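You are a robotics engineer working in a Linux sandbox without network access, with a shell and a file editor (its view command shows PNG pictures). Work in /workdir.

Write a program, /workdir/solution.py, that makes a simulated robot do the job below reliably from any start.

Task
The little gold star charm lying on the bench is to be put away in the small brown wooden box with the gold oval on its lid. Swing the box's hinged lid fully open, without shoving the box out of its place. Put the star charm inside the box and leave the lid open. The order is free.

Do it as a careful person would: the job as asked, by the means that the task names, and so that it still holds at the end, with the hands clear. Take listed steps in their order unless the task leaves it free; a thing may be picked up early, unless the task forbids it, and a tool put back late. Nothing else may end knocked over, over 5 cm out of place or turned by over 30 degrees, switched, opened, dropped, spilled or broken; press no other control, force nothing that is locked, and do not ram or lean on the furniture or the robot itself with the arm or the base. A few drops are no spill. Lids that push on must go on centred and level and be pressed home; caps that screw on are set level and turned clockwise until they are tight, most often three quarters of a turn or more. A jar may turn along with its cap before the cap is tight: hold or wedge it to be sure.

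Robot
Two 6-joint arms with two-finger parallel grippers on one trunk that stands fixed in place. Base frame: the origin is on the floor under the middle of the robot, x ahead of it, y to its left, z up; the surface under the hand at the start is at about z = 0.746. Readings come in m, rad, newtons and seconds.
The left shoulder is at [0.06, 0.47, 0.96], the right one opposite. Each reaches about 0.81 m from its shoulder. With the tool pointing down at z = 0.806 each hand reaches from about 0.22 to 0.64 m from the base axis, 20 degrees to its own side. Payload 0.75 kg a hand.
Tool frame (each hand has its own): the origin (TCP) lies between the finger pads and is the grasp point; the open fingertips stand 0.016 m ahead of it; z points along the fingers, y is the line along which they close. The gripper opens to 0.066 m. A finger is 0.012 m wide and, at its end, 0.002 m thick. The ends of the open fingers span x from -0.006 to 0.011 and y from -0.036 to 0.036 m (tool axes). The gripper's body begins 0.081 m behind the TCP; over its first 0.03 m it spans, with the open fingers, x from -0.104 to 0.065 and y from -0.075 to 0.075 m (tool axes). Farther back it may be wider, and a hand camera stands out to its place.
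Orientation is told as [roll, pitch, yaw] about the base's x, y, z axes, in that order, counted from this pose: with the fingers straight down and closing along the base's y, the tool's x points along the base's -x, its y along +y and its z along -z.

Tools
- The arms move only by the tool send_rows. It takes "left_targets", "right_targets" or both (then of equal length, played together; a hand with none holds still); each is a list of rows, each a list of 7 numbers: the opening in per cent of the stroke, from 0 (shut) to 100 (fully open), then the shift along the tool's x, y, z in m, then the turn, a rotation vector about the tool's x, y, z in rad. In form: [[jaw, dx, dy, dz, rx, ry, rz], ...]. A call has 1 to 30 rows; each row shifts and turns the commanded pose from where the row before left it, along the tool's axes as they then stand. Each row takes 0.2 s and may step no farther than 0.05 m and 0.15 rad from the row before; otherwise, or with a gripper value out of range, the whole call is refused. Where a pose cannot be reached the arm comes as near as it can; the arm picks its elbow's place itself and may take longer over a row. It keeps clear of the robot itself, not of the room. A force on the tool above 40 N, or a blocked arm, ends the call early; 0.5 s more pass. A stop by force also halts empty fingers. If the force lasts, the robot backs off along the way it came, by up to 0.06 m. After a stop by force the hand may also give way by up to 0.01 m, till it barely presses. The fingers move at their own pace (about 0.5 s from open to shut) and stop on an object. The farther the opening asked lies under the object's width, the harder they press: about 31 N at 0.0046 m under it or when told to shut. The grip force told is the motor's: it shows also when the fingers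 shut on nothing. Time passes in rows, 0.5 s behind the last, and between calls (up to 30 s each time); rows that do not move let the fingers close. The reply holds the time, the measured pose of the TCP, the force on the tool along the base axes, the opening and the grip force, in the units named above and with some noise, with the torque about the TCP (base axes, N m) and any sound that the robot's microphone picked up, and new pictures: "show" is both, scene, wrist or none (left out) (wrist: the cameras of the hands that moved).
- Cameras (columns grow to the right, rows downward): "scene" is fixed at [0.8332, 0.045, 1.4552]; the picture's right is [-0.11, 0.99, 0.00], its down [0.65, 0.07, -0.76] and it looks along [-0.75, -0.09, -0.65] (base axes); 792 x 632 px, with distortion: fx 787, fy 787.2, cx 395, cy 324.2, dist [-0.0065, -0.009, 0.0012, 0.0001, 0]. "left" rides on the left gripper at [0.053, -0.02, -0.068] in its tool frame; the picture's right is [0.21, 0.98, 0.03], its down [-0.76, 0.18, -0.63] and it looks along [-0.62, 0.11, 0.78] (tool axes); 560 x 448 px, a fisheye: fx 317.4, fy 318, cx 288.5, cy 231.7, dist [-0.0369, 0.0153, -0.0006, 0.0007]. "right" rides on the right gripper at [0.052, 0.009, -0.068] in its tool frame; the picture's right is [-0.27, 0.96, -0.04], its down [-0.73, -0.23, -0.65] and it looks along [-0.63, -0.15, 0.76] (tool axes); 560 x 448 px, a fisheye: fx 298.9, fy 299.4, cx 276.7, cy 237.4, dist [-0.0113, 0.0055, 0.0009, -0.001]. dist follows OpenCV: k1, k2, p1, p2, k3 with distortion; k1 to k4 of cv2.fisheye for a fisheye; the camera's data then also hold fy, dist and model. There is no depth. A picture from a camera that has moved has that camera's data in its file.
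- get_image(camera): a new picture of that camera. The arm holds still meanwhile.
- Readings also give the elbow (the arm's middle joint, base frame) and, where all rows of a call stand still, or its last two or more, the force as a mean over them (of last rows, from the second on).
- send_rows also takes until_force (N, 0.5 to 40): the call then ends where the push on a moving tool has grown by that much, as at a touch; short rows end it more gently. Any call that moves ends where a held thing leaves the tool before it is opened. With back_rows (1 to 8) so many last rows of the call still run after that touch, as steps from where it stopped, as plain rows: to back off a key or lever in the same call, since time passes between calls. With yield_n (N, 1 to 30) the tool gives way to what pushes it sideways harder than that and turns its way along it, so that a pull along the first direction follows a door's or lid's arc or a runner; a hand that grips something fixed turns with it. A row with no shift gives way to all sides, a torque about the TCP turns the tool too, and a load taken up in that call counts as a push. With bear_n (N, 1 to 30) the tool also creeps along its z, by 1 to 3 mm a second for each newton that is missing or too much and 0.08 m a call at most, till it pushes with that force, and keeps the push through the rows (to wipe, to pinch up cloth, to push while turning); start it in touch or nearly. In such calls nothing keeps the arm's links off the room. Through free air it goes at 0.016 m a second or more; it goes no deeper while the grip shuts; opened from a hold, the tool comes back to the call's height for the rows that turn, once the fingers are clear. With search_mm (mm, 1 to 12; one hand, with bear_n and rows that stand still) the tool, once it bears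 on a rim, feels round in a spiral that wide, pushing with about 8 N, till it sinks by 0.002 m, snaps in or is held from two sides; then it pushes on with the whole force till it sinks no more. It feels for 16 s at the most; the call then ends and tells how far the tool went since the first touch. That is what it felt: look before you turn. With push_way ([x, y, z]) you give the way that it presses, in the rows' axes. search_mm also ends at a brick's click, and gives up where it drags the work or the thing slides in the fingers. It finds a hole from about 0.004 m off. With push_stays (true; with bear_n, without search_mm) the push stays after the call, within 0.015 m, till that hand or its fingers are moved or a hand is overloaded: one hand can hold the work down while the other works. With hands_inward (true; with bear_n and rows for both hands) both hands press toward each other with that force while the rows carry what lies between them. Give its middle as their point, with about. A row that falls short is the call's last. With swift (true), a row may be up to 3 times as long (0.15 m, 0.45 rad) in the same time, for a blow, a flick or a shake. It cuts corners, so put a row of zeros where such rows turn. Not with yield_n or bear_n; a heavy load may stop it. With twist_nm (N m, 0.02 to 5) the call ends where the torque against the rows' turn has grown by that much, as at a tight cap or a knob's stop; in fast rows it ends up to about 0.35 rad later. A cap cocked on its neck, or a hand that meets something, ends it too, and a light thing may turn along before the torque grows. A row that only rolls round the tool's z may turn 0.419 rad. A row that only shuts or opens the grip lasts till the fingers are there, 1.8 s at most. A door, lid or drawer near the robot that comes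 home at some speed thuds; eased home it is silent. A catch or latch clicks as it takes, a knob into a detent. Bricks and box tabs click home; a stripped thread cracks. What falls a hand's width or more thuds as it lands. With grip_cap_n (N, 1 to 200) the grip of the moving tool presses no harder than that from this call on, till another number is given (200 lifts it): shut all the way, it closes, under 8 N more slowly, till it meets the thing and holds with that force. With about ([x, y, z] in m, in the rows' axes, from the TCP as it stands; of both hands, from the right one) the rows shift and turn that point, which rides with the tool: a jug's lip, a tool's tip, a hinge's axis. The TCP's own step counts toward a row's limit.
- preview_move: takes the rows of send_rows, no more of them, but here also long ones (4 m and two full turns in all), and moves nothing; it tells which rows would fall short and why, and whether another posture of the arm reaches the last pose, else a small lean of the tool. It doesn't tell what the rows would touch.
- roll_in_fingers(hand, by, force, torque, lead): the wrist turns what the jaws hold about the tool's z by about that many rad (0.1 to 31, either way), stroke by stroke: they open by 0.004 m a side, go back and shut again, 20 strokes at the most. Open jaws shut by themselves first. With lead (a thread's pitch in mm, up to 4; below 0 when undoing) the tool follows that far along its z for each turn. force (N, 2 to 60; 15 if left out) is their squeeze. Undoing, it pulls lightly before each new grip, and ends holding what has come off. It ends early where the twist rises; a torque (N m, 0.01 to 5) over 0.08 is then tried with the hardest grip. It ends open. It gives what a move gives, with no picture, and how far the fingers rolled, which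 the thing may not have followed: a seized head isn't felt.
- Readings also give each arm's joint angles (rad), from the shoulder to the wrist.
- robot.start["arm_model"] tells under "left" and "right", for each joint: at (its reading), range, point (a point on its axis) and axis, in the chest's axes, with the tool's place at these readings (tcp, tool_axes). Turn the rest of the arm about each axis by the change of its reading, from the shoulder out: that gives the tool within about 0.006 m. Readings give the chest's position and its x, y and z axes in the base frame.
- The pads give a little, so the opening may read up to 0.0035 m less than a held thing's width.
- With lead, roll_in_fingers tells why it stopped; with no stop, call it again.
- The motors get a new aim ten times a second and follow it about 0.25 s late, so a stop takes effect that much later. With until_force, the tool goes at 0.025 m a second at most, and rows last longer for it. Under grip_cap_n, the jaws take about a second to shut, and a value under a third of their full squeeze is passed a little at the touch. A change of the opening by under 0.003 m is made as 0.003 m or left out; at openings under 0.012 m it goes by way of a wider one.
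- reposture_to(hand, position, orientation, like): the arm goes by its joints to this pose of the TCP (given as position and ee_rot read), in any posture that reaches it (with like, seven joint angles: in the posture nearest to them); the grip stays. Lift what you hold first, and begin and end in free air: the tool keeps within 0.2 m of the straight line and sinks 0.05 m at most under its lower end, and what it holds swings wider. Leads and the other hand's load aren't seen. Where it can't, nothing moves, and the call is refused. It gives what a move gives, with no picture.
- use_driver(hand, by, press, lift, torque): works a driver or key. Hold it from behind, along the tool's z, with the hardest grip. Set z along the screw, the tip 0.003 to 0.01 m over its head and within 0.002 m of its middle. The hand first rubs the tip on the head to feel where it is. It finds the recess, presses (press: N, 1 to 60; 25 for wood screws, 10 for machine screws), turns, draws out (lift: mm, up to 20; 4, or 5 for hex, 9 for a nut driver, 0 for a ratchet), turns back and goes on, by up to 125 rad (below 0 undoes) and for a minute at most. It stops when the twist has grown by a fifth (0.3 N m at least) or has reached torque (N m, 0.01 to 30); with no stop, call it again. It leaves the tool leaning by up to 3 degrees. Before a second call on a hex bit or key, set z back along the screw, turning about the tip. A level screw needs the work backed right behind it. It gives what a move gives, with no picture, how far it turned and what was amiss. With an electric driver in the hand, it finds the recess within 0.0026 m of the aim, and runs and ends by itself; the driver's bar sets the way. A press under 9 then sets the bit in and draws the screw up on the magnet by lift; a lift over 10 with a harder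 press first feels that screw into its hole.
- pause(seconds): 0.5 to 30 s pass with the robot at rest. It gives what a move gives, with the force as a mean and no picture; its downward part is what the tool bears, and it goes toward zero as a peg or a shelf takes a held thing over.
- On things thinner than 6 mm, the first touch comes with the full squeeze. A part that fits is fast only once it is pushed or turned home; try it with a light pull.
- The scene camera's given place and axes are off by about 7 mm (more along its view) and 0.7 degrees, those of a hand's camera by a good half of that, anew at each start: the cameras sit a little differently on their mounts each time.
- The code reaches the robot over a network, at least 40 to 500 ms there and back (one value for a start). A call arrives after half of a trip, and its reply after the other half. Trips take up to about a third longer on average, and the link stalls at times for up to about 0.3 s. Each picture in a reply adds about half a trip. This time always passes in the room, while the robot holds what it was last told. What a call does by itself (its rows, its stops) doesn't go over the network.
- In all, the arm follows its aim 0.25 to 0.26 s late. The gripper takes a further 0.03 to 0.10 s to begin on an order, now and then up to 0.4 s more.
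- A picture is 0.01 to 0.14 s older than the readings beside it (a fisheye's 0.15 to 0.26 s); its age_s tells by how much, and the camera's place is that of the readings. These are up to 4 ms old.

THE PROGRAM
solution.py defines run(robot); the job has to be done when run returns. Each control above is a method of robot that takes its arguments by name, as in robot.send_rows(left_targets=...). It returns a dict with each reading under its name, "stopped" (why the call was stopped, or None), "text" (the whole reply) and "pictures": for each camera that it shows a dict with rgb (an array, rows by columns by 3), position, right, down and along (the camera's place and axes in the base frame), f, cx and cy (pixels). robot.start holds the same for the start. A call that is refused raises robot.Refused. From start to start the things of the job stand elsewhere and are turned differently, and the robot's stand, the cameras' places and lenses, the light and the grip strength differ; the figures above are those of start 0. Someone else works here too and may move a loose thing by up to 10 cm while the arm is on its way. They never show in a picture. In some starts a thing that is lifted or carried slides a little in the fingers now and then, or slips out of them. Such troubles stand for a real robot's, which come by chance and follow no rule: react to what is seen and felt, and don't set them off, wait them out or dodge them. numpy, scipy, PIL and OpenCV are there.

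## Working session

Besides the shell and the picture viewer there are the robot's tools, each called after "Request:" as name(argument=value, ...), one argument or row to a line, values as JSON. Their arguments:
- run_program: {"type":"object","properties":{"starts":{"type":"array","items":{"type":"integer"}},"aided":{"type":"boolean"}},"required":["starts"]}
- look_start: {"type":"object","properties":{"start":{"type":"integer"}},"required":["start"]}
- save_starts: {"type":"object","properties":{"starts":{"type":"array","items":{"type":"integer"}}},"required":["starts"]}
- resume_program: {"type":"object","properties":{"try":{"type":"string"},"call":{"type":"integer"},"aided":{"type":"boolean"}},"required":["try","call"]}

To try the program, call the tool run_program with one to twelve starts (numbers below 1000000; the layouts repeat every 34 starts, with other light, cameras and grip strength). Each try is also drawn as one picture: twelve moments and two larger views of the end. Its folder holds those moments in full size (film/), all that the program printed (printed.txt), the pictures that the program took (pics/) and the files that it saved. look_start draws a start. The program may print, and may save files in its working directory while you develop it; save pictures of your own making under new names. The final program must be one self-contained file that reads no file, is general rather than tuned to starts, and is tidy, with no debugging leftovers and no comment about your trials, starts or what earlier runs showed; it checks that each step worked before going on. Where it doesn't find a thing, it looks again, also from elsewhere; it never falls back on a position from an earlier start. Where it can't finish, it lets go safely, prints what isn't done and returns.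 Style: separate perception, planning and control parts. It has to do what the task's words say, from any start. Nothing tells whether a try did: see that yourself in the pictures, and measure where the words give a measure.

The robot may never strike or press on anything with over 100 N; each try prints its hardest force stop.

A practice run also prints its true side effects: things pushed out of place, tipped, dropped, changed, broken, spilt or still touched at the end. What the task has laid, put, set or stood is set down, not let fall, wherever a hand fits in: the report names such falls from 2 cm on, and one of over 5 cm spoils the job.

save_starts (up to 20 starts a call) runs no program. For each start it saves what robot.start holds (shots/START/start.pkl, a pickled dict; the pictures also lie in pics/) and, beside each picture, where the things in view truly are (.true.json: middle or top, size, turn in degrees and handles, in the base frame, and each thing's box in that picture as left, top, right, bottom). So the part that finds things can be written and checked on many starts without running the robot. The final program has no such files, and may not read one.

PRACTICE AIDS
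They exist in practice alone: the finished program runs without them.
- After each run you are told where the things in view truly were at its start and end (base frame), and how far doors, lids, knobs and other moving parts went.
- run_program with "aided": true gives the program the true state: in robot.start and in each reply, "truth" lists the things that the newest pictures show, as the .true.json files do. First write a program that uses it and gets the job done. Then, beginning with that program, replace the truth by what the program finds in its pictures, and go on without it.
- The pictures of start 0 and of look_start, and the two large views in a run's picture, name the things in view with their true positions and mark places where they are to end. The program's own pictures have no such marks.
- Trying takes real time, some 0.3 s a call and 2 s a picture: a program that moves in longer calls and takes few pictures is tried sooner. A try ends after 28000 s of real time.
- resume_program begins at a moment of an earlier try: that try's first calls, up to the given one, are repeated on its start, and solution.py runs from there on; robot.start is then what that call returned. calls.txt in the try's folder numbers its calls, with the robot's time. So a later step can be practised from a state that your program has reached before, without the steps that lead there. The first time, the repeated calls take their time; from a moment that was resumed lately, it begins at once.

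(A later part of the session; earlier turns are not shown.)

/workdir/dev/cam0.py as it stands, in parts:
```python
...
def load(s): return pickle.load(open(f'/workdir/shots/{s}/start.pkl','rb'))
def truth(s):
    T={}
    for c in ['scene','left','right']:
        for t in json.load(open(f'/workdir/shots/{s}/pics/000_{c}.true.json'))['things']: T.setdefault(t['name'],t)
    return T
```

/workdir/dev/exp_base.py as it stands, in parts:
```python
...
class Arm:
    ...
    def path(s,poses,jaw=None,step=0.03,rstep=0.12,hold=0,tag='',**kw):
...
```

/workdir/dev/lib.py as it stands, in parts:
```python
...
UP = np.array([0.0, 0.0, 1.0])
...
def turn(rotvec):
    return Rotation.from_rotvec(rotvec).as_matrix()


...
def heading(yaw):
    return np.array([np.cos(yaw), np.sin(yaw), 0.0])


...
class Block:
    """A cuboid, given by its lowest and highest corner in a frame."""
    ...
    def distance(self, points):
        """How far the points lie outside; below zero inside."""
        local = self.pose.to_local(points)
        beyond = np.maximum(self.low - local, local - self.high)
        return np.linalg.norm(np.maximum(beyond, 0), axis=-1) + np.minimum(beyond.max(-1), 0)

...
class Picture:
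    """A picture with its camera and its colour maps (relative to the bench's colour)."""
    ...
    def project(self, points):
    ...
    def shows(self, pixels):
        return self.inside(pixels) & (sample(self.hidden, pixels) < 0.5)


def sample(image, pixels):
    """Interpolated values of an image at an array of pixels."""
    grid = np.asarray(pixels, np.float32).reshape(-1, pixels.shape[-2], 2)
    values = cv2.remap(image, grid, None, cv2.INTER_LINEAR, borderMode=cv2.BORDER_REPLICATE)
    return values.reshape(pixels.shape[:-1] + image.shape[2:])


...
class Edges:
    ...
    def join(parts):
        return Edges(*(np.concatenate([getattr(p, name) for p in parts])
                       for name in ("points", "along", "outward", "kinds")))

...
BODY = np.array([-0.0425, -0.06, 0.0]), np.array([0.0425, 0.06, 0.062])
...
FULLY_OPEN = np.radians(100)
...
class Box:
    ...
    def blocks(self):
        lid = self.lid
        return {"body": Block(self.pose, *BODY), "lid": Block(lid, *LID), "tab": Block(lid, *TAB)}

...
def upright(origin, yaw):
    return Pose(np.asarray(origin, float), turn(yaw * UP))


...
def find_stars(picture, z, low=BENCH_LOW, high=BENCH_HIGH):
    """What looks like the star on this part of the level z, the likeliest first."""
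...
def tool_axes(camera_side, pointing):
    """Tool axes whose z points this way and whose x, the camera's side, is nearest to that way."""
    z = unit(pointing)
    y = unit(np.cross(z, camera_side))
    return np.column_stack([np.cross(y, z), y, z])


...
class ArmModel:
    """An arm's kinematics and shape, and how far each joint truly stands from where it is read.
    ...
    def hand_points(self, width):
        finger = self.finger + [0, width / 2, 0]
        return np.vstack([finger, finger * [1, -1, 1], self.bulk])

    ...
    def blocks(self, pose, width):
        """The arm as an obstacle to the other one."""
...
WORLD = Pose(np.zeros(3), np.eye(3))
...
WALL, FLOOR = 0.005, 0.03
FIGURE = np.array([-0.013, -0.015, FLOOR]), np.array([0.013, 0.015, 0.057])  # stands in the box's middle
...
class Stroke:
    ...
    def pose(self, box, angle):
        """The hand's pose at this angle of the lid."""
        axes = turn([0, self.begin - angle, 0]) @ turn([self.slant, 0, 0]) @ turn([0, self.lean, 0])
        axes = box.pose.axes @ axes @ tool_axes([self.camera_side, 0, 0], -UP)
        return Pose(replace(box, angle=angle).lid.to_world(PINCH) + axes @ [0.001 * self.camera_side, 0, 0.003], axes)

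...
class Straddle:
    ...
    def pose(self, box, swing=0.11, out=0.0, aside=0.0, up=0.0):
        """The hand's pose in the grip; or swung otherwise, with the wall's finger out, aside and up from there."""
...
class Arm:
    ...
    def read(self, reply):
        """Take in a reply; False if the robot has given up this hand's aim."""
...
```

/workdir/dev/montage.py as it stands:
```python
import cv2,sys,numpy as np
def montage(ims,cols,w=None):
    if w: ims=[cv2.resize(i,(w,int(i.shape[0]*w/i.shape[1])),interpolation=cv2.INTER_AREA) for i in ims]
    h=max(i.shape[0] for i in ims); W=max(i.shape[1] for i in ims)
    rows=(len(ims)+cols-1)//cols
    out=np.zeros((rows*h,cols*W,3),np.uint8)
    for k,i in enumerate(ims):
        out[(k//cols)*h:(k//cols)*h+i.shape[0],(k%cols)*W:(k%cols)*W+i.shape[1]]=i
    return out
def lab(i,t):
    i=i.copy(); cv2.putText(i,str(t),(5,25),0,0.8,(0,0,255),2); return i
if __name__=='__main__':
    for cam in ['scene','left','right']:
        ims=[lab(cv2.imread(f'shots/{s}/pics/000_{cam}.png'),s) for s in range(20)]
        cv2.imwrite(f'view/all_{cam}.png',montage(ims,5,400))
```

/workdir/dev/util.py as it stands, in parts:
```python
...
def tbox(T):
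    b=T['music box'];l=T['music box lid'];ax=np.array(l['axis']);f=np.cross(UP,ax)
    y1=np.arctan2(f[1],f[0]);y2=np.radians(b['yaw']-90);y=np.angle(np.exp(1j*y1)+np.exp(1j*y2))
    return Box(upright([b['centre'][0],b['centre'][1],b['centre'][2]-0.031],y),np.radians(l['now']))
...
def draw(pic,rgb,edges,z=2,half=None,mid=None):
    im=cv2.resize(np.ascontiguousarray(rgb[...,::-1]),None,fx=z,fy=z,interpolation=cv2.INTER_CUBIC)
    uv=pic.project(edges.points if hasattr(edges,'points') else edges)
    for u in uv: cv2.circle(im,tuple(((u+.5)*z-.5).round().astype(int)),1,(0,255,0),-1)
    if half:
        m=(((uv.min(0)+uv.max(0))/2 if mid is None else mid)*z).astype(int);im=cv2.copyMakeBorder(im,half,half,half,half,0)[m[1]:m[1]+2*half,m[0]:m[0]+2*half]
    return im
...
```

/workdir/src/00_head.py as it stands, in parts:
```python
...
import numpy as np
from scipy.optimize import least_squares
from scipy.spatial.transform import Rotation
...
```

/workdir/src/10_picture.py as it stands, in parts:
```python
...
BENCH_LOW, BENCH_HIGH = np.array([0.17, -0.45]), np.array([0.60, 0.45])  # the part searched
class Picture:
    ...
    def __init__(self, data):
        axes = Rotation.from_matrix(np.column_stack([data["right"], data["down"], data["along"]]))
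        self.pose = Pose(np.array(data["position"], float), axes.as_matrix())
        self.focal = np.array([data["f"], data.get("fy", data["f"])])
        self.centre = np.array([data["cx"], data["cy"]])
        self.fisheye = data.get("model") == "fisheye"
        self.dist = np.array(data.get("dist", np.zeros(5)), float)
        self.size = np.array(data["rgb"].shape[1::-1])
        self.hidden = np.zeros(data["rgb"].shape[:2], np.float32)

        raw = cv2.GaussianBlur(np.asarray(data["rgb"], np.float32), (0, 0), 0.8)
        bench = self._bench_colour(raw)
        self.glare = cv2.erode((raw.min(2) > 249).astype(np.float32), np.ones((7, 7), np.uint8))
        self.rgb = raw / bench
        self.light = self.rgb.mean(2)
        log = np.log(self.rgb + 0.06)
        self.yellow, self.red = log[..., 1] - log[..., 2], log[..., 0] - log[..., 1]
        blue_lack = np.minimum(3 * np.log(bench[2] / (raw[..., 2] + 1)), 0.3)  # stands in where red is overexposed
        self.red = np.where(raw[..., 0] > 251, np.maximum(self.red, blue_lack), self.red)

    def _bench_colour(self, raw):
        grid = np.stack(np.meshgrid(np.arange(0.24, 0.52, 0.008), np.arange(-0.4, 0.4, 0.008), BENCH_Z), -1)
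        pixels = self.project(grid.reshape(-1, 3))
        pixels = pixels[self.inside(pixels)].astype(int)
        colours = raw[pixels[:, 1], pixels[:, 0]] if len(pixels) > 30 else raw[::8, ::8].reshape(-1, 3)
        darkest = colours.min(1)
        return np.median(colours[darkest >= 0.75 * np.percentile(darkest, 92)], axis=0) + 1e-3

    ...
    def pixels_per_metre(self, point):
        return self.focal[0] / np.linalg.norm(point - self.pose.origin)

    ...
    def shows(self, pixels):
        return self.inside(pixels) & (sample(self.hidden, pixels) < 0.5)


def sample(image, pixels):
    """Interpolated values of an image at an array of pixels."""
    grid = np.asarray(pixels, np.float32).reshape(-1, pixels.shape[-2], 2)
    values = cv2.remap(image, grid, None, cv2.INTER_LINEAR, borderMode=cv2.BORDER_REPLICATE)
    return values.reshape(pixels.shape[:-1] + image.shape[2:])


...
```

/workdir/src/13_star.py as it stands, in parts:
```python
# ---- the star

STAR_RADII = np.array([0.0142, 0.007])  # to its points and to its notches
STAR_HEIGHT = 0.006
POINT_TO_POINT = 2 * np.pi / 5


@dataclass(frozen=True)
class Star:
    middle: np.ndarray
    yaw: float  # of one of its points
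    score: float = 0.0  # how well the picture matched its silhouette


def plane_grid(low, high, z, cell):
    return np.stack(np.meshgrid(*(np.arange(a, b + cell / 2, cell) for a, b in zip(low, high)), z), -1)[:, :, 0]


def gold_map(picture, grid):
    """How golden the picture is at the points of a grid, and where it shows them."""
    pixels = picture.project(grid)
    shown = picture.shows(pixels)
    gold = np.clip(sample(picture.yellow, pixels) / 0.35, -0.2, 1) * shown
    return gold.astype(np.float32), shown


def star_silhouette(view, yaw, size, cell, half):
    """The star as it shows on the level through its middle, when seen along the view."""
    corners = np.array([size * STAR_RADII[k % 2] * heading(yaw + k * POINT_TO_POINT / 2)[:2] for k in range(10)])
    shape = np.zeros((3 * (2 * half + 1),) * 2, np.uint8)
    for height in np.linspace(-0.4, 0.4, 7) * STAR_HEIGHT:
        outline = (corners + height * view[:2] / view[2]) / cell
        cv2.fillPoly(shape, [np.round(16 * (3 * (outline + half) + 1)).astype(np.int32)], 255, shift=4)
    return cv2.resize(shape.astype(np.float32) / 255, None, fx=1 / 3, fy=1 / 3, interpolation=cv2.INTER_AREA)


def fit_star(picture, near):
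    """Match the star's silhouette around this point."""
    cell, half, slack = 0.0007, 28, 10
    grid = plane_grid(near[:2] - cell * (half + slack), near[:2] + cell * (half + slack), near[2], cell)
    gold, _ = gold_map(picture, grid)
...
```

```bash
cd /workdir && cat dev/wrap.py dev/e13.py dev/e15.py dev/util.py dev/s1.py dev/k.sh dev/o.sh dev/build.sh dev/v.py dev/t3.py dev/p2.py; ls runs | tail -20
```

```text
# ------------------------------------------------ development wrapper
import pickle,traceback,sys,time
LOG=[];OUT=open('out.txt','w');ARMS={}
np.set_printoptions(suppress=True,linewidth=220,precision=1)
def say(*a): print(*a,file=OUT,flush=True)
def things(r): return {x['name']:x for x in (r.get('truth') or [])}
def tstr(r):
    T=things(r);ex=''
    if 'music box lid' in T: ex+=f" lid {T['music box lid']['now']}"
    if 'music box' in T: ex+=f" box {T['music box']['centre']} {T['music box']['yaw']} t{T['music box']['tilt']}"
    if 'star charm' in T: ex+=f" star {T['star charm']['centre']} t{T['star charm']['tilt']}"
    return ex
def caller():
    n=[];f=sys._getframe(2)
    while f and f.f_code.co_name not in('run','main','real_run'):
        if f.f_code.co_name not in ('_play','_send','follow','dsend','dfollow'): n.append(f.f_code.co_name)
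        f=f.f_back
    return '<'.join(n[:3])
class Spy:
    def __init__(s,r): s.r=r;s.start=r.start;s.Refused=r.Refused
    def __getattr__(s,n):
        def f(**kw):
            r=getattr(s.r,n)(**kw);LOG.append(dict(call=n,kw=kw,r=r,tag=caller()))
            odd=[k for k in r if ' ' in k and 'joints allow' not in k and not k.startswith('stop') and not k.startswith(('left_','right_','chest'))]
            if r.get('stopped') or odd or 'heard' in r: say('   !!',len(LOG),str(r.get('stopped'))[:60],[(k,r[k]) for k in odd],r.get('heard'))
            return r
        return f
_s,_f,_l=Arm._send,Arm.follow,Arm.look
def dsend(s,aims,**kw):
    ok=_s(s,aims,**kw);e=LOG[-1];e.update(h=s.hand,aim=s.aim,q=s.joints,pose=(s.pose.origin,s.pose.axes));r=e['r']
    g=s.__dict__.pop('goal',None)
    say(len(LOG),s.hand[0],e['tag'],'at',s.pose.origin*1e3,'' if g is None else f'miss {(s.model.forward(s.joints).origin-s.model.forward(g).origin)*1e3}','w',round(s.width*1e3,1),'F',np.array(r[s.hand+'_force']).round(0),tstr(r))
    return ok
def dfollow(s,route,free=True): s.goal=route[-1];return _f(s,route,free)
def dlook(s,*a,**k):
    p=_l(s,*a,**k);LOG[-1].update(h=s.hand,cam=(p.pose.origin,p.pose.axes),mount=(s.camera.origin,s.camera.axes),width=s.width,hidden=p.hidden.astype(bool),pose=(s.pose.origin,s.pose.axes));return p
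Arm._send,Arm.follow,Arm.look=dsend,dfollow,dlook
_u=BoxTracker.update
def dupd(s,hand,joints,b):
    box=s.box;_u(s,hand,joints,b)
    say('   sight',len(LOG),hand,round(b.score,2),(b.pose.origin-box.pose.origin)*1e3,np.degrees(rotvec_of(b.pose.axes@box.pose.axes.T)),'lid',np.degrees(b.angle).round(1),'box',s.box.pose.origin*1e3,np.degrees(s.box.yaw).round(1),tstr(LOG[-1]['r']))
    LOG[-1]['box']=(b.pose.origin,b.pose.axes,b.angle)
BoxTracker.update=dupd
def spy_on(owner,name,show):
    f=owner[name] if isinstance(owner,dict) else getattr(owner,name)
    def g(*a,**k):
        t=time.process_time();v=f(*a,**k);t=time.process_time()-t
        say('   k',name,len(LOG),show(v,*a),f'cpu{t:.0f}' if t>1.5 else '');return v
    owner.__setitem__(name,g) if isinstance(owner,dict) else setattr(owner,name,g)
spy_on(Job,'tab_height',lambda v,j,a:f"{v*1e3:.1f} w {a.width*1e3:.1f} tq {a.torque@j.box.front:.1f} Fz {a.load[2]:.0f} {tstr(LOG[-1]['r'])}")
spy_on(globals(),'plan_stroke',lambda v,*a:v)
spy_on(globals(),'plan_unlatch',lambda v,*a:v and v[0])
_si=Setback.__init__
def dsi(s,*a): _si(s,*a);say('   !! Setback',len(LOG),*a)
Setback.__init__=dsi
real_run=run
def run(robot):
    t=time.process_time()
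    try: real_run(Spy(robot))
    except Exception: say(traceback.format_exc());print('EXC')
    finally:
        say('cpu',round(time.process_time()-t,1));pickle.dump(dict(start=robot.start,log=LOG),open('log.pkl','wb'))

def run(robot):
    J=Job(robot)
    for h in HANDS: J.park(h)
    J.survey_box('left' if J.box.pose.origin[1]>0 else 'right')
    J.open_lid()
    for h in HANDS: J.survey_box(h)
    for h in HANDS: J.park(h)
    robot.get_image(camera='scene')
    T=things(LOG[-1]['r'])
    if 'star charm' in T:
        a=J.arms['right'];c=np.array(T['star charm']['centre'])
        for d in (0.12,0.04):
            v=plan_view(a.model,c,d,J.obstacles(a))
            if v: J.travel(a,v,0.04);a.look()
        J.park('right')
def run(robot):
    J=Job(robot)
    for h in HANDS: J.park(h)
    J.survey_box('left' if J.box.pose.origin[1]>0 else 'right')
    tw=Job.twist_lid_up
    def dtw(s,arm,ho,st):
        d=st.pose(s.box).step_to(arm.pose);A=s.box.pose.axes
        say('   k grip off',d[:3]@A*1e3,np.degrees(d[3:]@A),'w',round(arm.width*1e3,1),'bend',round(arm.joints[2],2));tw(s,arm,ho,st)
    Job.twist_lid_up=dtw
    for k in range(1):
        try: J.unlatch();break
        except Setback:
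            for a in J.arms.values(): a.glide([a.pose.shifted(0.04*UP)])
import sys,pickle,json,time,glob;sys.path.insert(0,'/workdir/dev')
import lib;from lib import *
from montage import *
from cam0 import load,truth
from exp_base import things
np.set_printoptions(suppress=True,linewidth=200,precision=2)
def tbox(T):
    b=T['music box'];l=T['music box lid'];ax=np.array(l['axis']);f=np.cross(UP,ax)
    y1=np.arctan2(f[1],f[0]);y2=np.radians(b['yaw']-90);y=np.angle(np.exp(1j*y1)+np.exp(1j*y2))
    return Box(upright([b['centre'][0],b['centre'][1],b['centre'][2]-0.031],y),np.radians(l['now']))
def cmp(b,t):
    return f"d {(b.pose.origin-t.pose.origin)*1e3} rot {np.degrees(rotvec_of(b.pose.axes@t.pose.axes.T))} lid {np.degrees(b.angle):.1f}/{np.degrees(t.angle):.1f} sc {b.score:.2f}"
def draw(pic,rgb,edges,z=2,half=None,mid=None):
    im=cv2.resize(np.ascontiguousarray(rgb[...,::-1]),None,fx=z,fy=z,interpolation=cv2.INTER_CUBIC)
    uv=pic.project(edges.points if hasattr(edges,'points') else edges)
    for u in uv: cv2.circle(im,tuple(((u+.5)*z-.5).round().astype(int)),1,(0,255,0),-1)
    if half:
        m=(((uv.min(0)+uv.max(0))/2 if mid is None else mid)*z).astype(int);im=cv2.copyMakeBorder(im,half,half,half,half,0)[m[1]:m[1]+2*half,m[0]:m[0]+2*half]
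    return im
def toolpose(r,h):
    return Pose(np.array(r[h+'_position']),Rotation.from_euler('xyz',r[h+'_ee_rot']).as_matrix()@np.diag([-1.,1,-1]))
def mount(r,h):
    p=Picture(r['pictures'][h]);tp=toolpose(r,h);g=tp.inverse()@p.pose
    m,sc=fit_camera_mount(p.seen_from(g),r[h+'_width']);return m,sc,g
def handpic(r,h,m):
    p=Picture(r['pictures'][h]);p.hidden=finger_mask(p.seen_from(m),r[h+'_width']);p.pose=toolpose(r,h)@m;return p
from util import *
from t3 import pics
rows=[];ims=[]
def one(name,p,rgb,T,tol):
    c=np.array(T['centre']);t=time.time();S=find_stars(p,c[2]-0.003);t=time.time()-t
    if not p.shows(p.project(c[None]))[0]: vis=0
    else: vis=1
    good=[s for s in S if np.linalg.norm(s[0].middle-c)<tol];bad=[s for s in S if np.linalg.norm(s[0].middle-c)>=tol]
    g=good[0] if good else (Star(c,0,0),0);b=bad[0] if bad else (Star(c,0,0),0)
    dy=(np.degrees(g[0].yaw)-T['yaw']+36)%72-36
    rows.append((name,vis,p.pixels_per_metre(c),g[0].score,g[1],dy,b[0].score,b[1],t))
    ims.append((g[0].score+g[1],vis,draw(p,rgb,g[0].middle[None],4,60),b[0].score+b[1],draw(p,rgb,b[0].middle[None],4,60)))
if sys.argv[1]=='scene':
  for s in list(range(20))+list(range(34,54))+list(range(340,360)):
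    st=pickle.load(open(f'shots/{s}/start.pkl','rb'));T=truth(s)['star charm']
    one(s,Picture(st['pictures']['scene']),st['pictures']['scene']['rgb'],T,0.035)
else:
  for s in list(range(20))+list(range(34,54))+list(range(340,360)):
    st=pickle.load(open(f'shots/{s}/start.pkl','rb'));T=truth(s)['star charm']
    one(s,Picture(st['pictures']['right']),st['pictures']['right']['rgb'],T,0.06)
R=np.array([r[1:] for r in rows]);V=R[R[:,0]>0]
print(len(V),'ppm',np.percentile(V[:,1],[0,50,100]).round())
for n,k in (('score',2),('point',3),('dyaw',4)): print(n,np.percentile(V[:,k],[0,5,10,25,50,75,95]))
for n,k in (('bad score',5),('bad point',6),('t',7)): print(n,np.percentile(R[:,k],[25,50,75,90,100]))
print('beaten',[r[0] for r in rows if r[1] and r[3]+r[4]<r[6]+r[7]])
A=sorted([i for i in ims if i[1]],key=lambda i:i[0])[:11];B=sorted(ims,key=lambda i:-i[3])[:11]
cv2.imwrite('view/a.png',montage([a[2] for a in A]+[b[4] for b in B],11,120));print(np.array([a[0] for a in A]),np.array([b[3] for b in B]))
for d in "$@"; do echo == $d; cat $d/out.txt | sed "${STAR:-s/ star.*//}" | grep -e ' k ' -e '!!' -e "${PAT:-sight}" -e Error -e ^cpu| sed -E 's/np.float64//g; s/([0-9]\.[0-9]{3})[0-9]+/\1/g; s/ +/ /g; s/\. / /g; s/\[ /[/g; s/\.?\s?\]/]/g; s/, /,/g; s/camera_side/cs/; s/hand=//; s/([ ,[])0\./\1./g' | cut -c1-150; done
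# usage: o.sh dir fromline toline
sed 's/ star.*//' $1/out.txt | sed -E 's/np.float64//g; s/ +/ /g; s/\. / /g; s/\[ /[/g; s/\.?\s?\]/]/g; s/_ease_to<//; s/glide<//' | sed -n "$2,$3p" | cut -c1-${4:-150}
#!/bin/bash
cd /workdir; cat src/[0-9]*.py > dev/lib.py
# usage: v.py run:call ...
from util import *
ims=[]
for a in sys.argv[1:]:
    d,i=a.split(':');D=pickle.load(open(glob.glob('runs/'+d.replace('_','_start'))[0]+'/log.pkl','rb'))
    for k in i.split(','):
        for p in D['log'][int(k)-1]['r']['pictures'].values(): ims.append(np.ascontiguousarray(p['rgb'][...,::-1]))
n=min(4,len(ims));cv2.imwrite('view/a.png',montage(ims,n,min(560,1400//n)))
from util import *
def pics(d):
    D=pickle.load(open(d+'/log.pkl','rb'))
    T=things(D['start'])
    for i,e in enumerate(D['log']):
        T={**T,**things(e['r'])};e['T']=T
        if 'cam' in e:
            p=Picture(e['r']['pictures'][e['h']]);p.hidden=e['hidden'].astype(np.float32);p.pose=Pose(*e['cam']);yield i+1,e,p
if __name__=='__main__':
  ims=[]
  for d in sys.argv[1:]:
    for i,e,p in pics(d):
        t=tbox(e['T']);lib.CLEAR_SCORE=0.1;f=refind_box(p,t,box_spread(0.07,0.04));print(d,i,cmp(f,t),p.red.dtype)
        ims.append(draw(p,e['r']['pictures'][e['h']]['rgb'],box_edges(p,f),1))
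  cv2.imwrite('view/a.png',montage(ims[:8],4,350))
from util import *
for s in range(20):
    st=load(s);box=replace(tbox(truth(s)),angle=0);M={h:ArmModel(st,h,np.array([.052,0,-.068])) for h in HANDS}
    u=plan_unlatch(M,box);ex=''
    if u:
        m=M[u[1].hand];p=u[1].pose(box);P=u[0].pose(box);ex=(round(np.degrees(lean_of(p))),m.joints_for(p)[2].round(2),round(m.clearance(p,0,M[u[0].hand].blocks(P,.066)),3))
        if s<3: print([box.pose.to_local(P.to_world(finger_section(STROKE,k,0)[1:3]-FINGERTIP)).ravel()*1e3 for k in (1,-1)])
    print(s,round(np.degrees(box.yaw)),u and u[0],*ex)
025_start3
026_start0
027_start0
027_start1
027_start14
027_start19
028_start1
029_start1
030_start1
030_start14
031_start1
031_start14
031_start19
032_start1
032_start14
032_start19
033_start1
033_start19
034_start1
034_start19
```

```bash
cd /workdir && bash dev/build.sh && cat > dev/s2.py <<'E'
from util import *
for s in range(20):
    T=truth(s);c=np.array(T['star charm']['centre']);out=[]
    for n,t in T.items():
        if n=='star charm' or 'centre' not in t or 'size' not in t: continue
        P=upright(t['centre'],np.radians(t.get('yaw',0)));h=np.array(t['size'])/2
        d=Block(P,-h,h).distance(np.r_[c[:2],t['centre'][2]])
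        if d<0.12: out.append(f"{n[:14]} {d*1e3:.0f}/h{(t['centre'][2]+h[2]-c[2])*1e3:.0f}")
    b=tbox(T)
    print(s,c[:2],'box',b.pose.origin[:2],round(np.degrees(b.yaw)),out)
print(truth(16).keys())
E
python dev/s2.py; python - <<'E'
import cv2,sys
sys.path.insert(0,'/workdir/dev')
from montage import *
import glob
ims=[cv2.imread(glob.glob(f'/workdir/shots/{s}/pics/*_{c}.png')[0]) for s,c in ((16,'scene'),(16,'right'))]
cv2.imwrite('/workdir/view/a.png',montage(ims,2,700))
E
```

```text
0 [ 0.42 -0.21] box [0.28 0.13] -8 ['brush washer 70/h75']
1 [ 0.4  -0.16] box [0.33 0.  ] 8 ['music box 113/h59']
2 [ 0.34 -0.09] box [ 0.35 -0.  ] -128 ['music box 30/h59', 'make-up brush 102/h17']
3 [ 0.35 -0.27] box [0.3  0.15] 89 ['brush washer 95/h75']
4 [ 0.28 -0.16] box [ 0.34 -0.03] -8 ['music box 77/h59']
5 [ 0.29 -0.  ] box [0.36 0.14] -120 ['music box 113/h59']
6 [ 0.42 -0.15] box [0.32 0.18] -45 []
7 [ 0.42 -0.14] box [0.37 0.2 ] -66 ['brush washer 42/h74']
8 [ 0.37 -0.01] box [0.38 0.21] -80 []
9 [ 0.32 -0.11] box [0.3  0.08] 166 ['music box 119/h59']
10 [ 0.38 -0.09] box [0.37 0.14] -157 ['make-up brush 68/h17', 'brush washer 96/h74']
11 [ 0.23 -0.2 ] box [ 0.3  -0.06] 63 ['music box 115/h59']
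12 [ 0.31 -0.08] box [0.37 0.13] 106 []
13 [ 0.27 -0.17] box [ 0.39 -0.03] -38 []
14 [ 0.31 -0.09] box [0.42 0.  ] 44 ['music box 98/h59']
15 [ 0.34 -0.23] box [ 0.4  -0.02] -83 []
16 [ 0.47 -0.08] box [0.39 0.1 ] 149 []
17 [ 0.32 -0.06] box [0.31 0.1 ] -38 ['music box 80/h59', 'make-up brush 72/h17']
18 [ 0.3  -0.13] box [0.3  0.01] 1 ['music box 78/h59']
19 [0.27 0.05] box [0.31 0.15] 104 ['music box 46/h59']
dict_keys(['music box lid', 'star charm', 'music box', 'music box crank', 'nail drill switch', 'nail drill', 'loose nail tip'])
```

View /workdir/view/a.png

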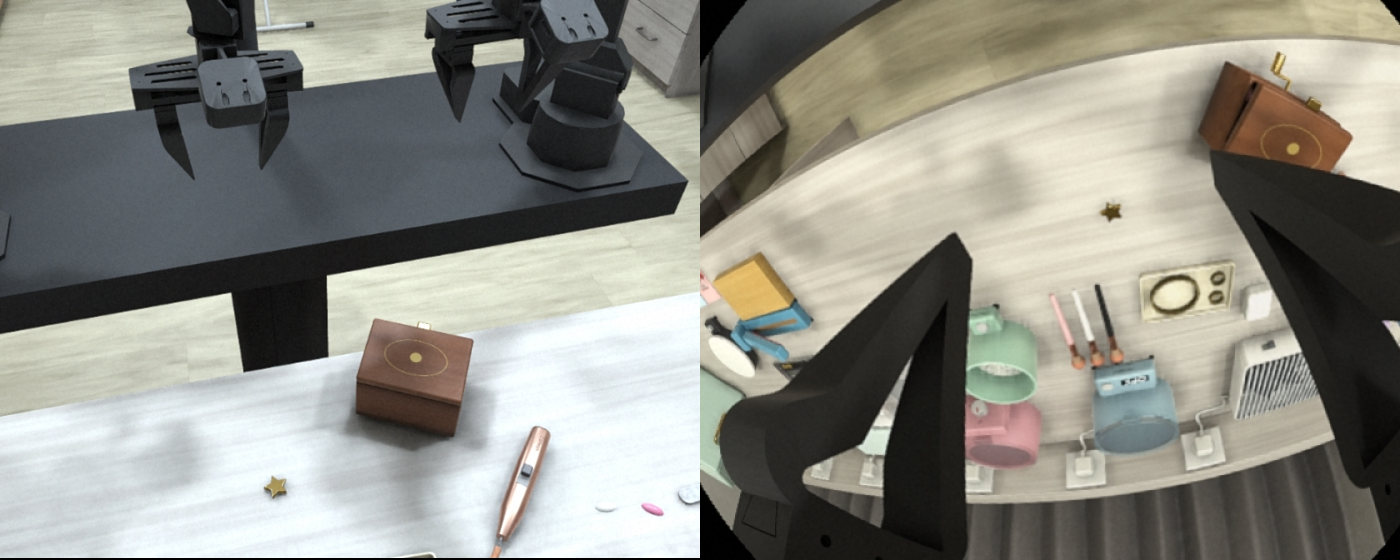

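```bash
cd /workdir && cat > dev/s3.py <<'E'
from util import *
st=load(0);m=ArmModel(st,'right',np.array([.052,0,-.068]))
box=Box(WORLD,FULLY_OPEN)
def inner(box):
    lo,hi=BODY;B=[]
    for k in (0,1):
        e=np.eye(3)[k]*(hi-lo-WALL);B+= [Block(box.pose,lo,hi-e),Block(box.pose,lo+e,hi)]
    b=box.blocks()
    return B+[Block(box.pose,*FIGURE),b['lid'],b['tab']]
O=inner(box);loc=m.hand_points(0.03);loc=loc[loc[:,2]>-0.165];mar=0.03*np.linalg.norm(loc,axis=1)
disc=np.array([0.0135*heading(a) for a in np.arange(12)*np.pi/6])
spots=np.array([[x,y,FLOOR+0.002] for x in np.arange(-0.016,0.021,0.004) for y in np.arange(0.022,0.041,0.003)])
print(len(loc),len(spots))
t=time.time()
for slant in (0,0.15,-0.15,0.3,-0.3):
  print('slant',slant)
  for hd in range(0,360,20):
    row=[]
    for lean in np.arange(-0.8,0.81,0.2):
        A=tool_axes(heading(np.radians(hd)),-UP)@turn([slant,0,0])@turn([0,lean,0])
        P=np.vstack([loc@A.T,disc])[None]+spots[:,None];M=np.r_[mar,np.zeros(12)]
        c=np.min([(o.distance(P)-M).min(1) for o in O],0);row.append(c.max()*1e3)
    if max(row)>1: print(hd,' '.join(f'{r:2.0f}' if r>0 else ' .' for r in row))
print(time.time()-t)
E
python dev/s3.py; python dev/v.py 025_3:82,85,88,90 2>&1 | tail -1; grep -n sight runs/025_start3/out.txt | tail -4 | cut -c1-150
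```

```text
455 70
slant 0
slant 0.15
slant -0.15
slant 0.3
slant -0.3
20.240723848342896
74:   sight 72 left 0.88 [-0.6  0.2  0.1] [ 0.2 -0.1  0.1] lid 49.7 box [295.3 146.8 750.1] 92.2  lid 48.9 box [0.299, 0.15, 0.785] -177.0 t0 star [0.
81:   sight 79 left 0.9 [ 1.   0.3 -0.8] [ 0.3 -0.1  0.2] lid 99.3 box [295.6 146.6 750.4] 92.3  lid 99.0 box [0.298, 0.15, 0.785] -177.0 t0 star [0.3
83:   sight 81 left 0.87 [0.9 1.1 1.4] [ 0.1  0.2 -0.3] lid 99.5 box [296.1 148.  751.1] 92.1  lid 99.0 box [0.298, 0.15, 0.785] -177.0 t0 star [0.348
86:   sight 84 right 0.9 [-1.   4.2 -0.1] [ 0.4  0.1 -0.3] lid 99.3 box [296.6 149.6 750.9] 91.9  lid 99.0 box [0.298, 0.15, 0.785] -177.0 t0 star [0.
```

```bash
cd /workdir && sed -i 's/^t=time.time()/A=tool_axes(heading(0),-UP)@turn([0,0.3,0]);P=np.vstack([loc@A.T,disc])+[0,0.034,0.032];print([o.distance(P).min().round(4) for o in O],loc.min(0),loc.max(0));A=tool_axes(heading(1.57),-UP);P=np.vstack([loc@A.T,disc])+[0,0.034,0.032];print([o.distance(P).min().round(4) for o in O]);sys.exit()\nt=time.time()/' dev/s3.py && python dev/s3.py; python dev/v.py 025_3:81,84,88,90
```

```text
455 70
[np.float64(0.0078), np.float64(0.024), np.float64(0.0497), np.float64(-0.0023), np.float64(-0.0047), np.float64(-0.004), np.float64(0.0033)] [-0.11 -0.08 -0.16] [0.06 0.08 0.  ]
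[np.float64(0.0071), np.float64(0.0071), np.float64(0.0692), np.float64(0.0075), np.float64(0.0055), np.float64(-0.0046), np.float64(0.0012)]
```

View /workdir/view/a.png

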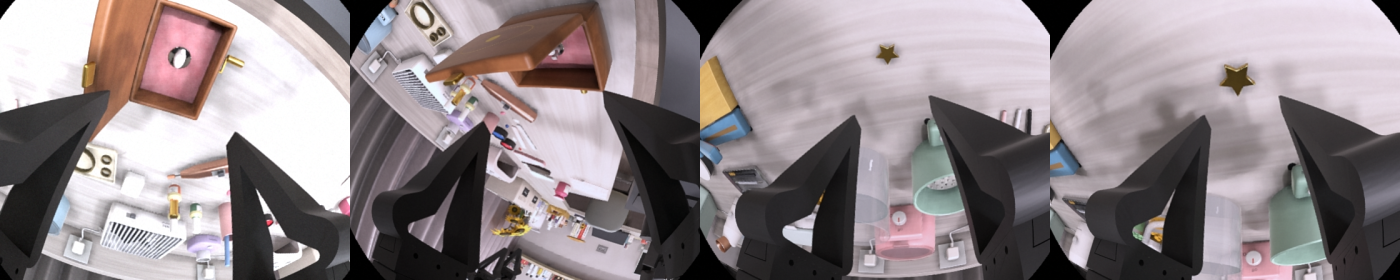

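```bash
cd /workdir && cat > dev/s3.py <<'E'
from util import *
from multiprocessing import Pool
st=load(0);m=ArmModel(st,'right',np.array([.052,0,-.068]))
box=Box(WORLD,FULLY_OPEN)
def inner(box):
    lo,hi=BODY;B=[]
    for k in (0,1):
        e=np.eye(3)[k]*(hi-lo-WALL);B+= [Block(box.pose,lo,hi-e),Block(box.pose,lo+e,hi)]
    b=box.blocks()
    return B+[Block(box.pose,*FIGURE),b['lid'],b['tab']]
O=inner(box);loc=m.hand_points(0.027);loc=loc[loc[:,2]>-0.145];mar=0.015*np.linalg.norm(loc,axis=1)
disc=np.array([0.012*heading(a) for a in np.arange(12)*np.pi/6])
def f(a):
    h,hd,lean,slant=a
    spots=np.array([[x,y,FLOOR+0.002+h+0.012*abs(slant)+0.005*abs(lean)] for x in np.arange(-0.016,0.025,0.004) for y in np.arange(0.0,0.043,0.003) if np.hypot(x,y)>0.02])
    A=tool_axes(heading(np.radians(hd)),-UP)@turn([slant,0,0])@turn([0,lean,0])
    P=np.vstack([loc@A.T,disc])[None]+spots[:,None];M=np.r_[mar,np.zeros(12)]
    c=np.min([(o.distance(P)-M).min(1) for o in O],0);return (c.max(),*spots[c.argmax()])
args=list(itertools.product((0,0.006,0.012),range(0,360,15),np.arange(-0.6,0.61,0.15),np.arange(-0.45,0.46,0.15)))
R=np.array(Pool(8).map(f,args));A=np.array(args);np.savez('dev/place.npz',R=R,A=A)
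for h in (0,0.006,0.012):
    k=np.where(A[:,0]==h)[0];print('h',h,[(R[k,0]>t).sum() for t in (0,0.002,0.004,0.006)])
    for hd in range(0,360,15):
        j=k[A[k,1]==hd];j=j[R[j,0].argmax()]
        if R[j,0]>0.0005: print('  ',A[j,1:],R[j]*1e3)
E
nproc; time python dev/s3.py
```

```text
2
h 0 [np.int64(25), np.int64(1), np.int64(0), np.int64(0)]
   [75.  -0.3  0.3] [  2.48 -16.    33.    37.1 ]
   [90.   -0.15  0.45] [  1.42 -16.    27.    38.15]
   [105.     0.15   0.3 ] [  1.13 -12.    30.    36.35]
   [255.     0.15  -0.3 ] [  1.13 -12.    30.    36.35]
   [270.    -0.15  -0.45] [  1.42 -16.    33.    38.15]
   [285.   -0.3  -0.3] [  0.95 -12.    30.    37.1 ]
   [300.   -0.3  -0.3] [  1.26 -16.    27.    37.1 ]
h 0.006 [np.int64(106), np.int64(35), np.int64(12), np.int64(1)]
   [60.   -0.15  0.3 ] [ 1.26 -4.   36.   42.35]
   [75.  -0.3  0.3] [  4.39 -16.    33.    43.1 ]
   [90.    0.    0.45] [  6.02 -16.    36.    43.4 ]
   [105.     0.15   0.3 ] [  4.43 -12.    33.    42.35]
   [120.    0.3   0.3] [  2.84 -16.    30.    43.1 ]
   [135.     0.3    0.15] [  1.59 -16.    27.    41.3 ]
   [240.    0.   -0.3] [ 1.35 -4.   36.   41.6 ]
   [255.     0.15  -0.3 ] [  4.62 -12.    33.    42.35]
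   [270.    -0.15  -0.45] [  5.11 -16.    36.    44.15]
   [285.   -0.3  -0.3] [  4.3 -12.   33.   43.1]
   [300.    -0.45  -0.3 ] [  3.21 -16.    30.    43.85]
   [315.    -0.45  -0.3 ] [  1.35 -16.    27.    43.85]
h 0.012 [np.int64(314), np.int64(111), np.int64(46), np.int64(19)]
   [ 0.  -0.3 -0. ] [ 1.59 20.   27.   45.5 ]
   [15.   -0.15 -0.15] [ 1.   20.   24.   46.55]
   [30.   -0.15  0.15] [ 0.93 12.   33.   46.55]
   [45.   -0.15  0.15] [ 1.15  8.   33.   46.55]
   [60.    0.15  0.3 ] [ 3.41  4.   39.   48.35]
   [75.   -0.15  0.3 ] [ 6.32 -8.   36.   48.35]
   [90.   0.   0.3] [ 7.  -4.  36.  47.6]
   [105.    0.3   0.3] [  7.  -12.   36.   49.1]
   [120.    0.3   0.3] [  4.44 -16.    33.    49.1 ]
   [135.     0.45   0.3 ] [  3.69 -16.    30.    49.85]
   [150.     0.45  -0.3 ] [ 1.85 16.   36.   49.85]
   [165.    0.6  -0.3] [ 1.1  8.  39.  50.6]
   [180.   0.  -0.] [ 1.5 24.  24.  44. ]
   [195.   0.  -0.] [ 0.71 20.   24.   44.  ]
   [210.     0.    -0.15] [ 0.89 12.   33.   45.8 ]
   [225.     0.    -0.15] [ 1.36  8.   33.   45.8 ]
   [240.     0.3   -0.45] [  3.02 -16.    36.    50.9 ]
   [255.     0.15  -0.45] [  6.55 -16.    36.    50.15]
   [270.    -0.15  -0.45] [  7.   -12.    36.    50.15]
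   [285.    -0.45  -0.3 ] [  6.85 -12.    36.    49.85]
   [300.    -0.45  -0.3 ] [  5.34 -16.    33.    49.85]
   [315.    -0.45  -0.15] [  3.95 -16.    30.    48.05]
   [330.    -0.6    0.45] [ 1.69 16.   39.   52.4 ]
   [345.    -0.45  -0.  ] [ 1.41 12.   33.   46.25]
real	1m27.693s
user	2m8.090s
sys	0m44.851s
```

```bash
cd /workdir && cat > dev/s4.py <<'E'
from util import *
ims=[];rows=[]
for s in list(range(20))+list(range(34,54))+list(range(340,360)):
  st=pickle.load(open(f'shots/{s}/start.pkl','rb'));T=truth(s)['star charm'];c=np.array(T['centre'])
  for cam in ('scene','right'):
    p=Picture(st['pictures'][cam]);S=[x for x in find_stars(p,c[2]-0.003,c[:2]-0.05,c[:2]+0.05) if np.linalg.norm(x[0].middle-c)<0.05]
    m=S[0][0].middle if S else c
    if not p.shows(p.project(m[None]))[0]: continue
    px=p.project(m[None]);q=S[0][0].score+S[0][1] if S else 0
    rows.append((q,s,cam,*[float(sample(a,px)[0]) for a in (p.yellow,p.red,p.light)],draw(p,st['pictures'][cam]['rgb'],m[None],4,87)))
rows.sort(key=lambda r:r[0])
for r in rows[:16]: print(r[1:3],np.array(r[:1]+r[3:6]))
R=np.array([r[3:6] for r in rows[16:]]);print(np.percentile(np.c_[R,R[:,0]-R[:,1]],[0,10,50,90,100],axis=0))
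cv2.imwrite('view/a.png',montage([r[6] for r in rows[:16]],8,174));print(cv2.__version__)
E
python dev/s4.py
```

```text
(4, 'right') [ 0.   -0.   -0.04  1.04]
(5, 'right') [ 0.   -0.01 -0.01  1.17]
(38, 'right') [ 0.   -0.01 -0.01  1.08]
(15, 'scene') [0.61 0.11 0.04 0.93]
(7, 'scene') [ 0.72  0.01 -0.06  1.52]
(19, 'scene') [ 0.74 -0.01 -0.05  1.25]
(2, 'right') [0.89 0.52 0.21 0.35]
(48, 'right') [0.89 0.51 0.2  0.64]
(345, 'right') [0.94 0.62 0.16 0.52]
(342, 'right') [0.97 0.6  0.25 0.37]
(49, 'right') [1.01 0.59 0.21 0.62]
(0, 'right') [1.02 0.54 0.22 0.28]
(36, 'right') [1.02 0.65 0.2  0.41]
(50, 'right') [1.05 0.57 0.18 0.28]
(340, 'scene') [1.07 0.63 0.15 0.26]
(36, 'scene') [1.07 0.64 0.33 0.27]
[[ 0.37 -0.    0.25  0.07]
 [ 0.47  0.14  0.28  0.28]
 [ 0.57  0.19  0.39  0.38]
 [ 0.73  0.24  0.66  0.54]
 [ 0.91  0.3   1.16  0.74]]
4.12.0
```

View /workdir/view/a.png

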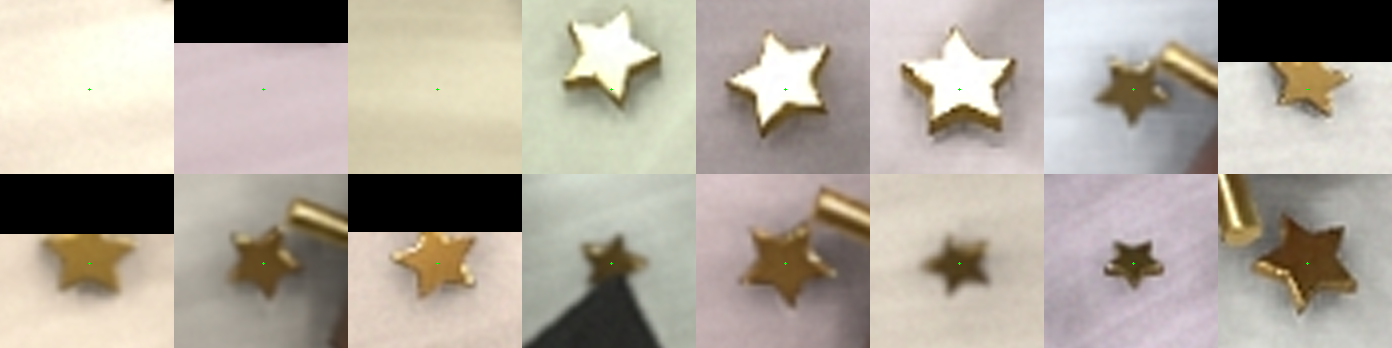

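```bash
cd /workdir && python - <<'E'
import re
s=open('src/00_head.py').read()
s=s.replace("from scipy.optimize","from scipy.ndimage import binary_fill_holes\nfrom scipy.optimize")
open('src/00_head.py','w').write(s)
s=open('src/10_picture.py').read()
s=s.replace("""np.maximum(self.red, blue_lack), self.red)
""","""np.maximum(self.red, blue_lack), self.red)
        self.gold = np.clip((self.yellow - np.maximum(self.red, 0)) / 0.22, 0, 1)
        self.gold[binary_fill_holes(self.gold > 0.2) & (raw[..., :2].min(2) > 235)] = 1  # gold that mirrors a lamp
""")
open('src/10_picture.py','w').write(s)
open('src/13_star.py','w').write('''# ---- the star

STAR_RADII = np.array([0.0142, 0.007])  # to its points and to its notches
STAR_HEIGHT = 0.006
POINT_TO_POINT = 2 * np.pi / 5


@dataclass(frozen=True)
class Star:
    middle: np.ndarray
    yaw: float  # of one of its points
    score: float = 0.0  # the silhouette's match, plus how much worse it matches when turned

    @property
    def pose(self):
        return upright(self.middle, self.yaw)

    def turned_like(self, other):
        """The same star, told by the point nearest to the other's."""
        return replace(self, yaw=self.yaw + POINT_TO_POINT * np.round((other.yaw - self.yaw) / POINT_TO_POINT))


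def star_outline(yaw=0.0):
    return np.array([STAR_RADII[k % 2] * heading(yaw + k * POINT_TO_POINT / 2) for k in range(10)])


def plane_grid(low, high, z, cell):
    return np.stack(np.meshgrid(*(np.arange(a, b + cell / 2, cell) for a, b in zip(low, high)), z), -1)[:, :, 0]


def star_silhouette(view, yaw, size, cell, half):
    """The star as it shows on the level through its middle, when seen along the view."""
    shape = np.zeros((3 * (2 * half + 1),) * 2, np.uint8)
    for height in np.linspace(-0.4, 0.4, 7) * STAR_HEIGHT:
        outline = (size * star_outline(yaw) + height * view / view[2])[:, :2] / cell
        cv2.fillPoly(shape, [np.round(16 * (3 * (outline + half) + 1)).astype(np.int32)], 255, shift=4)
    return cv2.resize(shape.astype(np.float32) / 255, None, fx=1 / 3, fy=1 / 3, interpolation=cv2.INTER_AREA)


def fit_star(picture, near):
    """Match the star's silhouette around this point."""
    cell, half, slack = 0.0007, 24, 10
    grid = plane_grid(near[:2] - cell * (half + slack), near[:2] + cell * (half + slack), near[2], cell)
    gold = picture.gold_at(grid) + 1e-3 * np.eye(len(grid), dtype=np.float32)  # never quite even
    view, blur = near - picture.pose.origin, 1.0 / (cell * picture.pixels_per_metre(near))
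    window = cv2.getStructuringElement(cv2.MORPH_ELLIPSE, (2 * half + 1,) * 2)

    def match(yaw, size):
        shape = cv2.GaussianBlur(star_silhouette(view, yaw, size, cell, half), (0, 0), blur)
        _, score, _, (column, row) = cv2.minMaxLoc(cv2.matchTemplate(gold, shape, cv2.TM_CCOEFF_NORMED, mask=window))
        return Star(grid[row + half, column + half], yaw, score)

    rough = sorted((match(yaw, 1.0) for yaw in np.arange(8) * POINT_TO_POINT / 8), key=lambda star: star.score)
    fits = [match(rough[-1].yaw + step, size) for step in np.linspace(-0.08, 0.08, 5) for size in (0.9, 1.0, 1.1)]
    best = max(fits, key=lambda star: star.score)
    return replace(best, score=best.score + rough[-1].score - rough[0].score)


def find_star(picture, z, enough, low=BENCH_LOW, high=BENCH_HIGH):
    """The star whose middle is at about this height, in this part of the bench; None if none scores enough."""
    cell = 0.002
    grid = plane_grid(low, high, z, cell)
    gold = picture.gold_at(grid)
    spots = cv2.GaussianBlur(gold, (0, 0), 0.005 / cell) - cv2.GaussianBlur(gold, (0, 0), 0.014 / cell)
    peaks = (spots > 0.08) & (spots == cv2.dilate(spots, np.ones((9, 9), np.uint8)))
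    stars = [fit_star(picture, near) for near in grid[peaks][np.argsort(-spots[peaks])[:12]]]
    return max((star for star in stars if star.score > enough), key=lambda star: star.score, default=None)


''')
s=open('src/10_picture.py').read()
s=s.replace("""(sample(self.hidden, pixels) < 0.5)
""","""(sample(self.hidden, pixels) < 0.5)

    def gold_at(self, points):
        pixels = self.project(points)
        return sample(self.gold, pixels) * self.shows(pixels)
""")
open('src/10_picture.py','w').write(s)
E
bash dev/build.sh; cat > dev/s1.py <<'E'
from util import *
rows=[];ims=[];ALL=[]
_f=lib.fit_star
def ff(*a): s=_f(*a);ALL.append(s);return s
lib.fit_star=ff
def one(name,p,rgb,T,tol):
    c=np.array(T['centre']);t=time.time();ALL.clear();find_star(p,c[2],0);t=time.time()-t;S=sorted(ALL,key=lambda s:-s.score)
    vis=int(p.shows(p.project(c+2*star_outline())).all())
    good=[s for s in S if np.linalg.norm(s.middle-c)<tol];bad=[s for s in S if np.linalg.norm(s.middle-c)>=tol]
    g=good[0] if good else Star(c,0,0);b=bad[0] if bad else Star(c,0,0)
    dy=(np.degrees(g.yaw)-T['yaw'])%72-36
    rows.append((name,vis,p.pixels_per_metre(c),g.score,dy,b.score,t))
    ims.append((g.score,vis,draw(p,rgb,g.middle[None],3,60),b.score,draw(p,rgb,b.middle[None],3,60)))
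for cam,tol in (('scene',0.035),('right',0.06),('left',0.06)):
  for s in list(range(20))+list(range(34,54))+list(range(340,360)):
    st=pickle.load(open(f'shots/{s}/start.pkl','rb'));T=truth(s)['star charm']
    one((s,cam),Picture(st['pictures'][cam]),st['pictures'][cam]['rgb'],T,tol)
R=np.array([r[1:] for r in rows]);V=R[R[:,0]>0]
print(len(V),'ppm',np.percentile(V[:,1],[0,50,100]).round())
for n,k in (('score',2),('dyaw',3)): print(n,np.percentile(V[:,k],[0,5,10,25,50,75,95]))
for n,k in (('bad score',4),('t',5)): print(n,np.percentile(R[:,k],[25,50,75,90,100]))
print('beaten',[r[0] for r in rows if r[1] and r[3]<r[5]])
A=sorted([i for i in ims if i[1]],key=lambda i:i[0])[:11];B=sorted(ims,key=lambda i:-i[3])[:11]
cv2.imwrite('view/a.png',montage([a[2] for a in A]+[b[4] for b in B],11,120));print(np.array([a[0] for a in A]),np.array([b[3] for b in B]))
E
python dev/s1.py
```

```text
142 ppm [ 468.  791. 1089.]
score [0.   0.92 1.   1.11 1.18 1.25 1.31]
dyaw [-35.    -4.58  -3.7   -1.71  -0.5    0.71   3.29]
bad score [0.83 0.89 0.91 0.93 1.02]
t [0.55 0.56 0.58 0.6  0.65]
beaten [(15, 'scene'), (19, 'scene'), (356, 'right'), (0, 'left'), (36, 'left'), (46, 'left'), (342, 'left'), (356, 'left')]
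[0.   0.75 0.85 0.89 0.91 0.91 0.92 0.92 0.93 0.96 0.96] [1.02 0.97 0.96 0.95 0.95 0.95 0.95 0.94 0.94 0.94 0.93]
```

View /workdir/view/a.png

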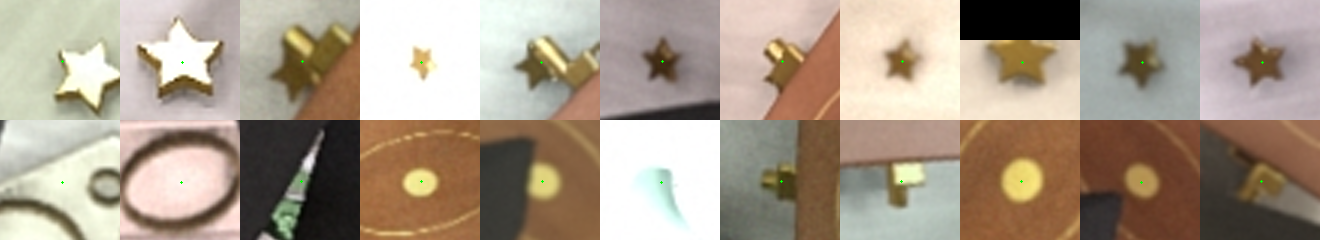

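```bash
cd /workdir && python - <<'E'
s=open('src/00_head.py').read()
s=s.replace("from scipy.ndimage import binary_fill_holes\n","")
open('src/00_head.py','w').write(s)
s=open('src/10_picture.py').read()
a=s.index("        self.gold = np.clip");b=s.index("\n    def _bench_colour")
s=s[:a]+s[b:]
a=s.index("\n    def gold_at");b=s.index("\n\ndef sample")
s=s[:a]+s[b:]
s=s.replace("        self.glare = cv2.erode((raw.min(2) > 249)","        self.whiteness = raw.min(2)\n        self.glare = cv2.erode((self.whiteness > 249)")
open('src/10_picture.py','w').write(s)
s=open('src/13_star.py').read()
s=s.replace('''def star_silhouette(''','''def gold_map(picture, grid, cell):
    """How golden the picture is on a grid. A white patch of the star's size counts: its face may mirror a lamp."""
    pixels = picture.project(grid)
    gold = np.clip(sample(picture.yellow - 0.3 * np.abs(picture.red), pixels) / 0.3, -0.2, 1)
    _, patches, stats, _ = cv2.connectedComponentsWithStats((sample(picture.whiteness, pixels) > 235).astype(np.uint8))
    area = stats[patches, cv2.CC_STAT_AREA] * cell ** 2
    gold[(patches > 0) & (area > 1e-4) & (area < 4e-4)] = 1
    return gold * picture.shows(pixels)


def star_silhouette(''').replace("picture.gold_at(grid)","gold_map(picture, grid, cell)")
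open('src/13_star.py','w').write(s)
E
bash dev/build.sh; python dev/s1.py
```

```text
142 ppm [ 468.  791. 1089.]
score [0.81 1.02 1.07 1.14 1.2  1.28 1.32]
dyaw [-6.   -4.   -3.55 -1.71 -0.58  0.71  3.24]
bad score [0.84 0.89 0.92 0.94 1.  ]
t [0.58 0.61 0.63 0.65 0.69]
beaten [(15, 'scene'), (2, 'left'), (36, 'left')]
[0.81 0.88 0.88 0.91 0.94 0.96 1.01 1.02 1.03 1.03 1.04] [1.   0.98 0.97 0.97 0.96 0.96 0.95 0.95 0.95 0.95 0.94]
```

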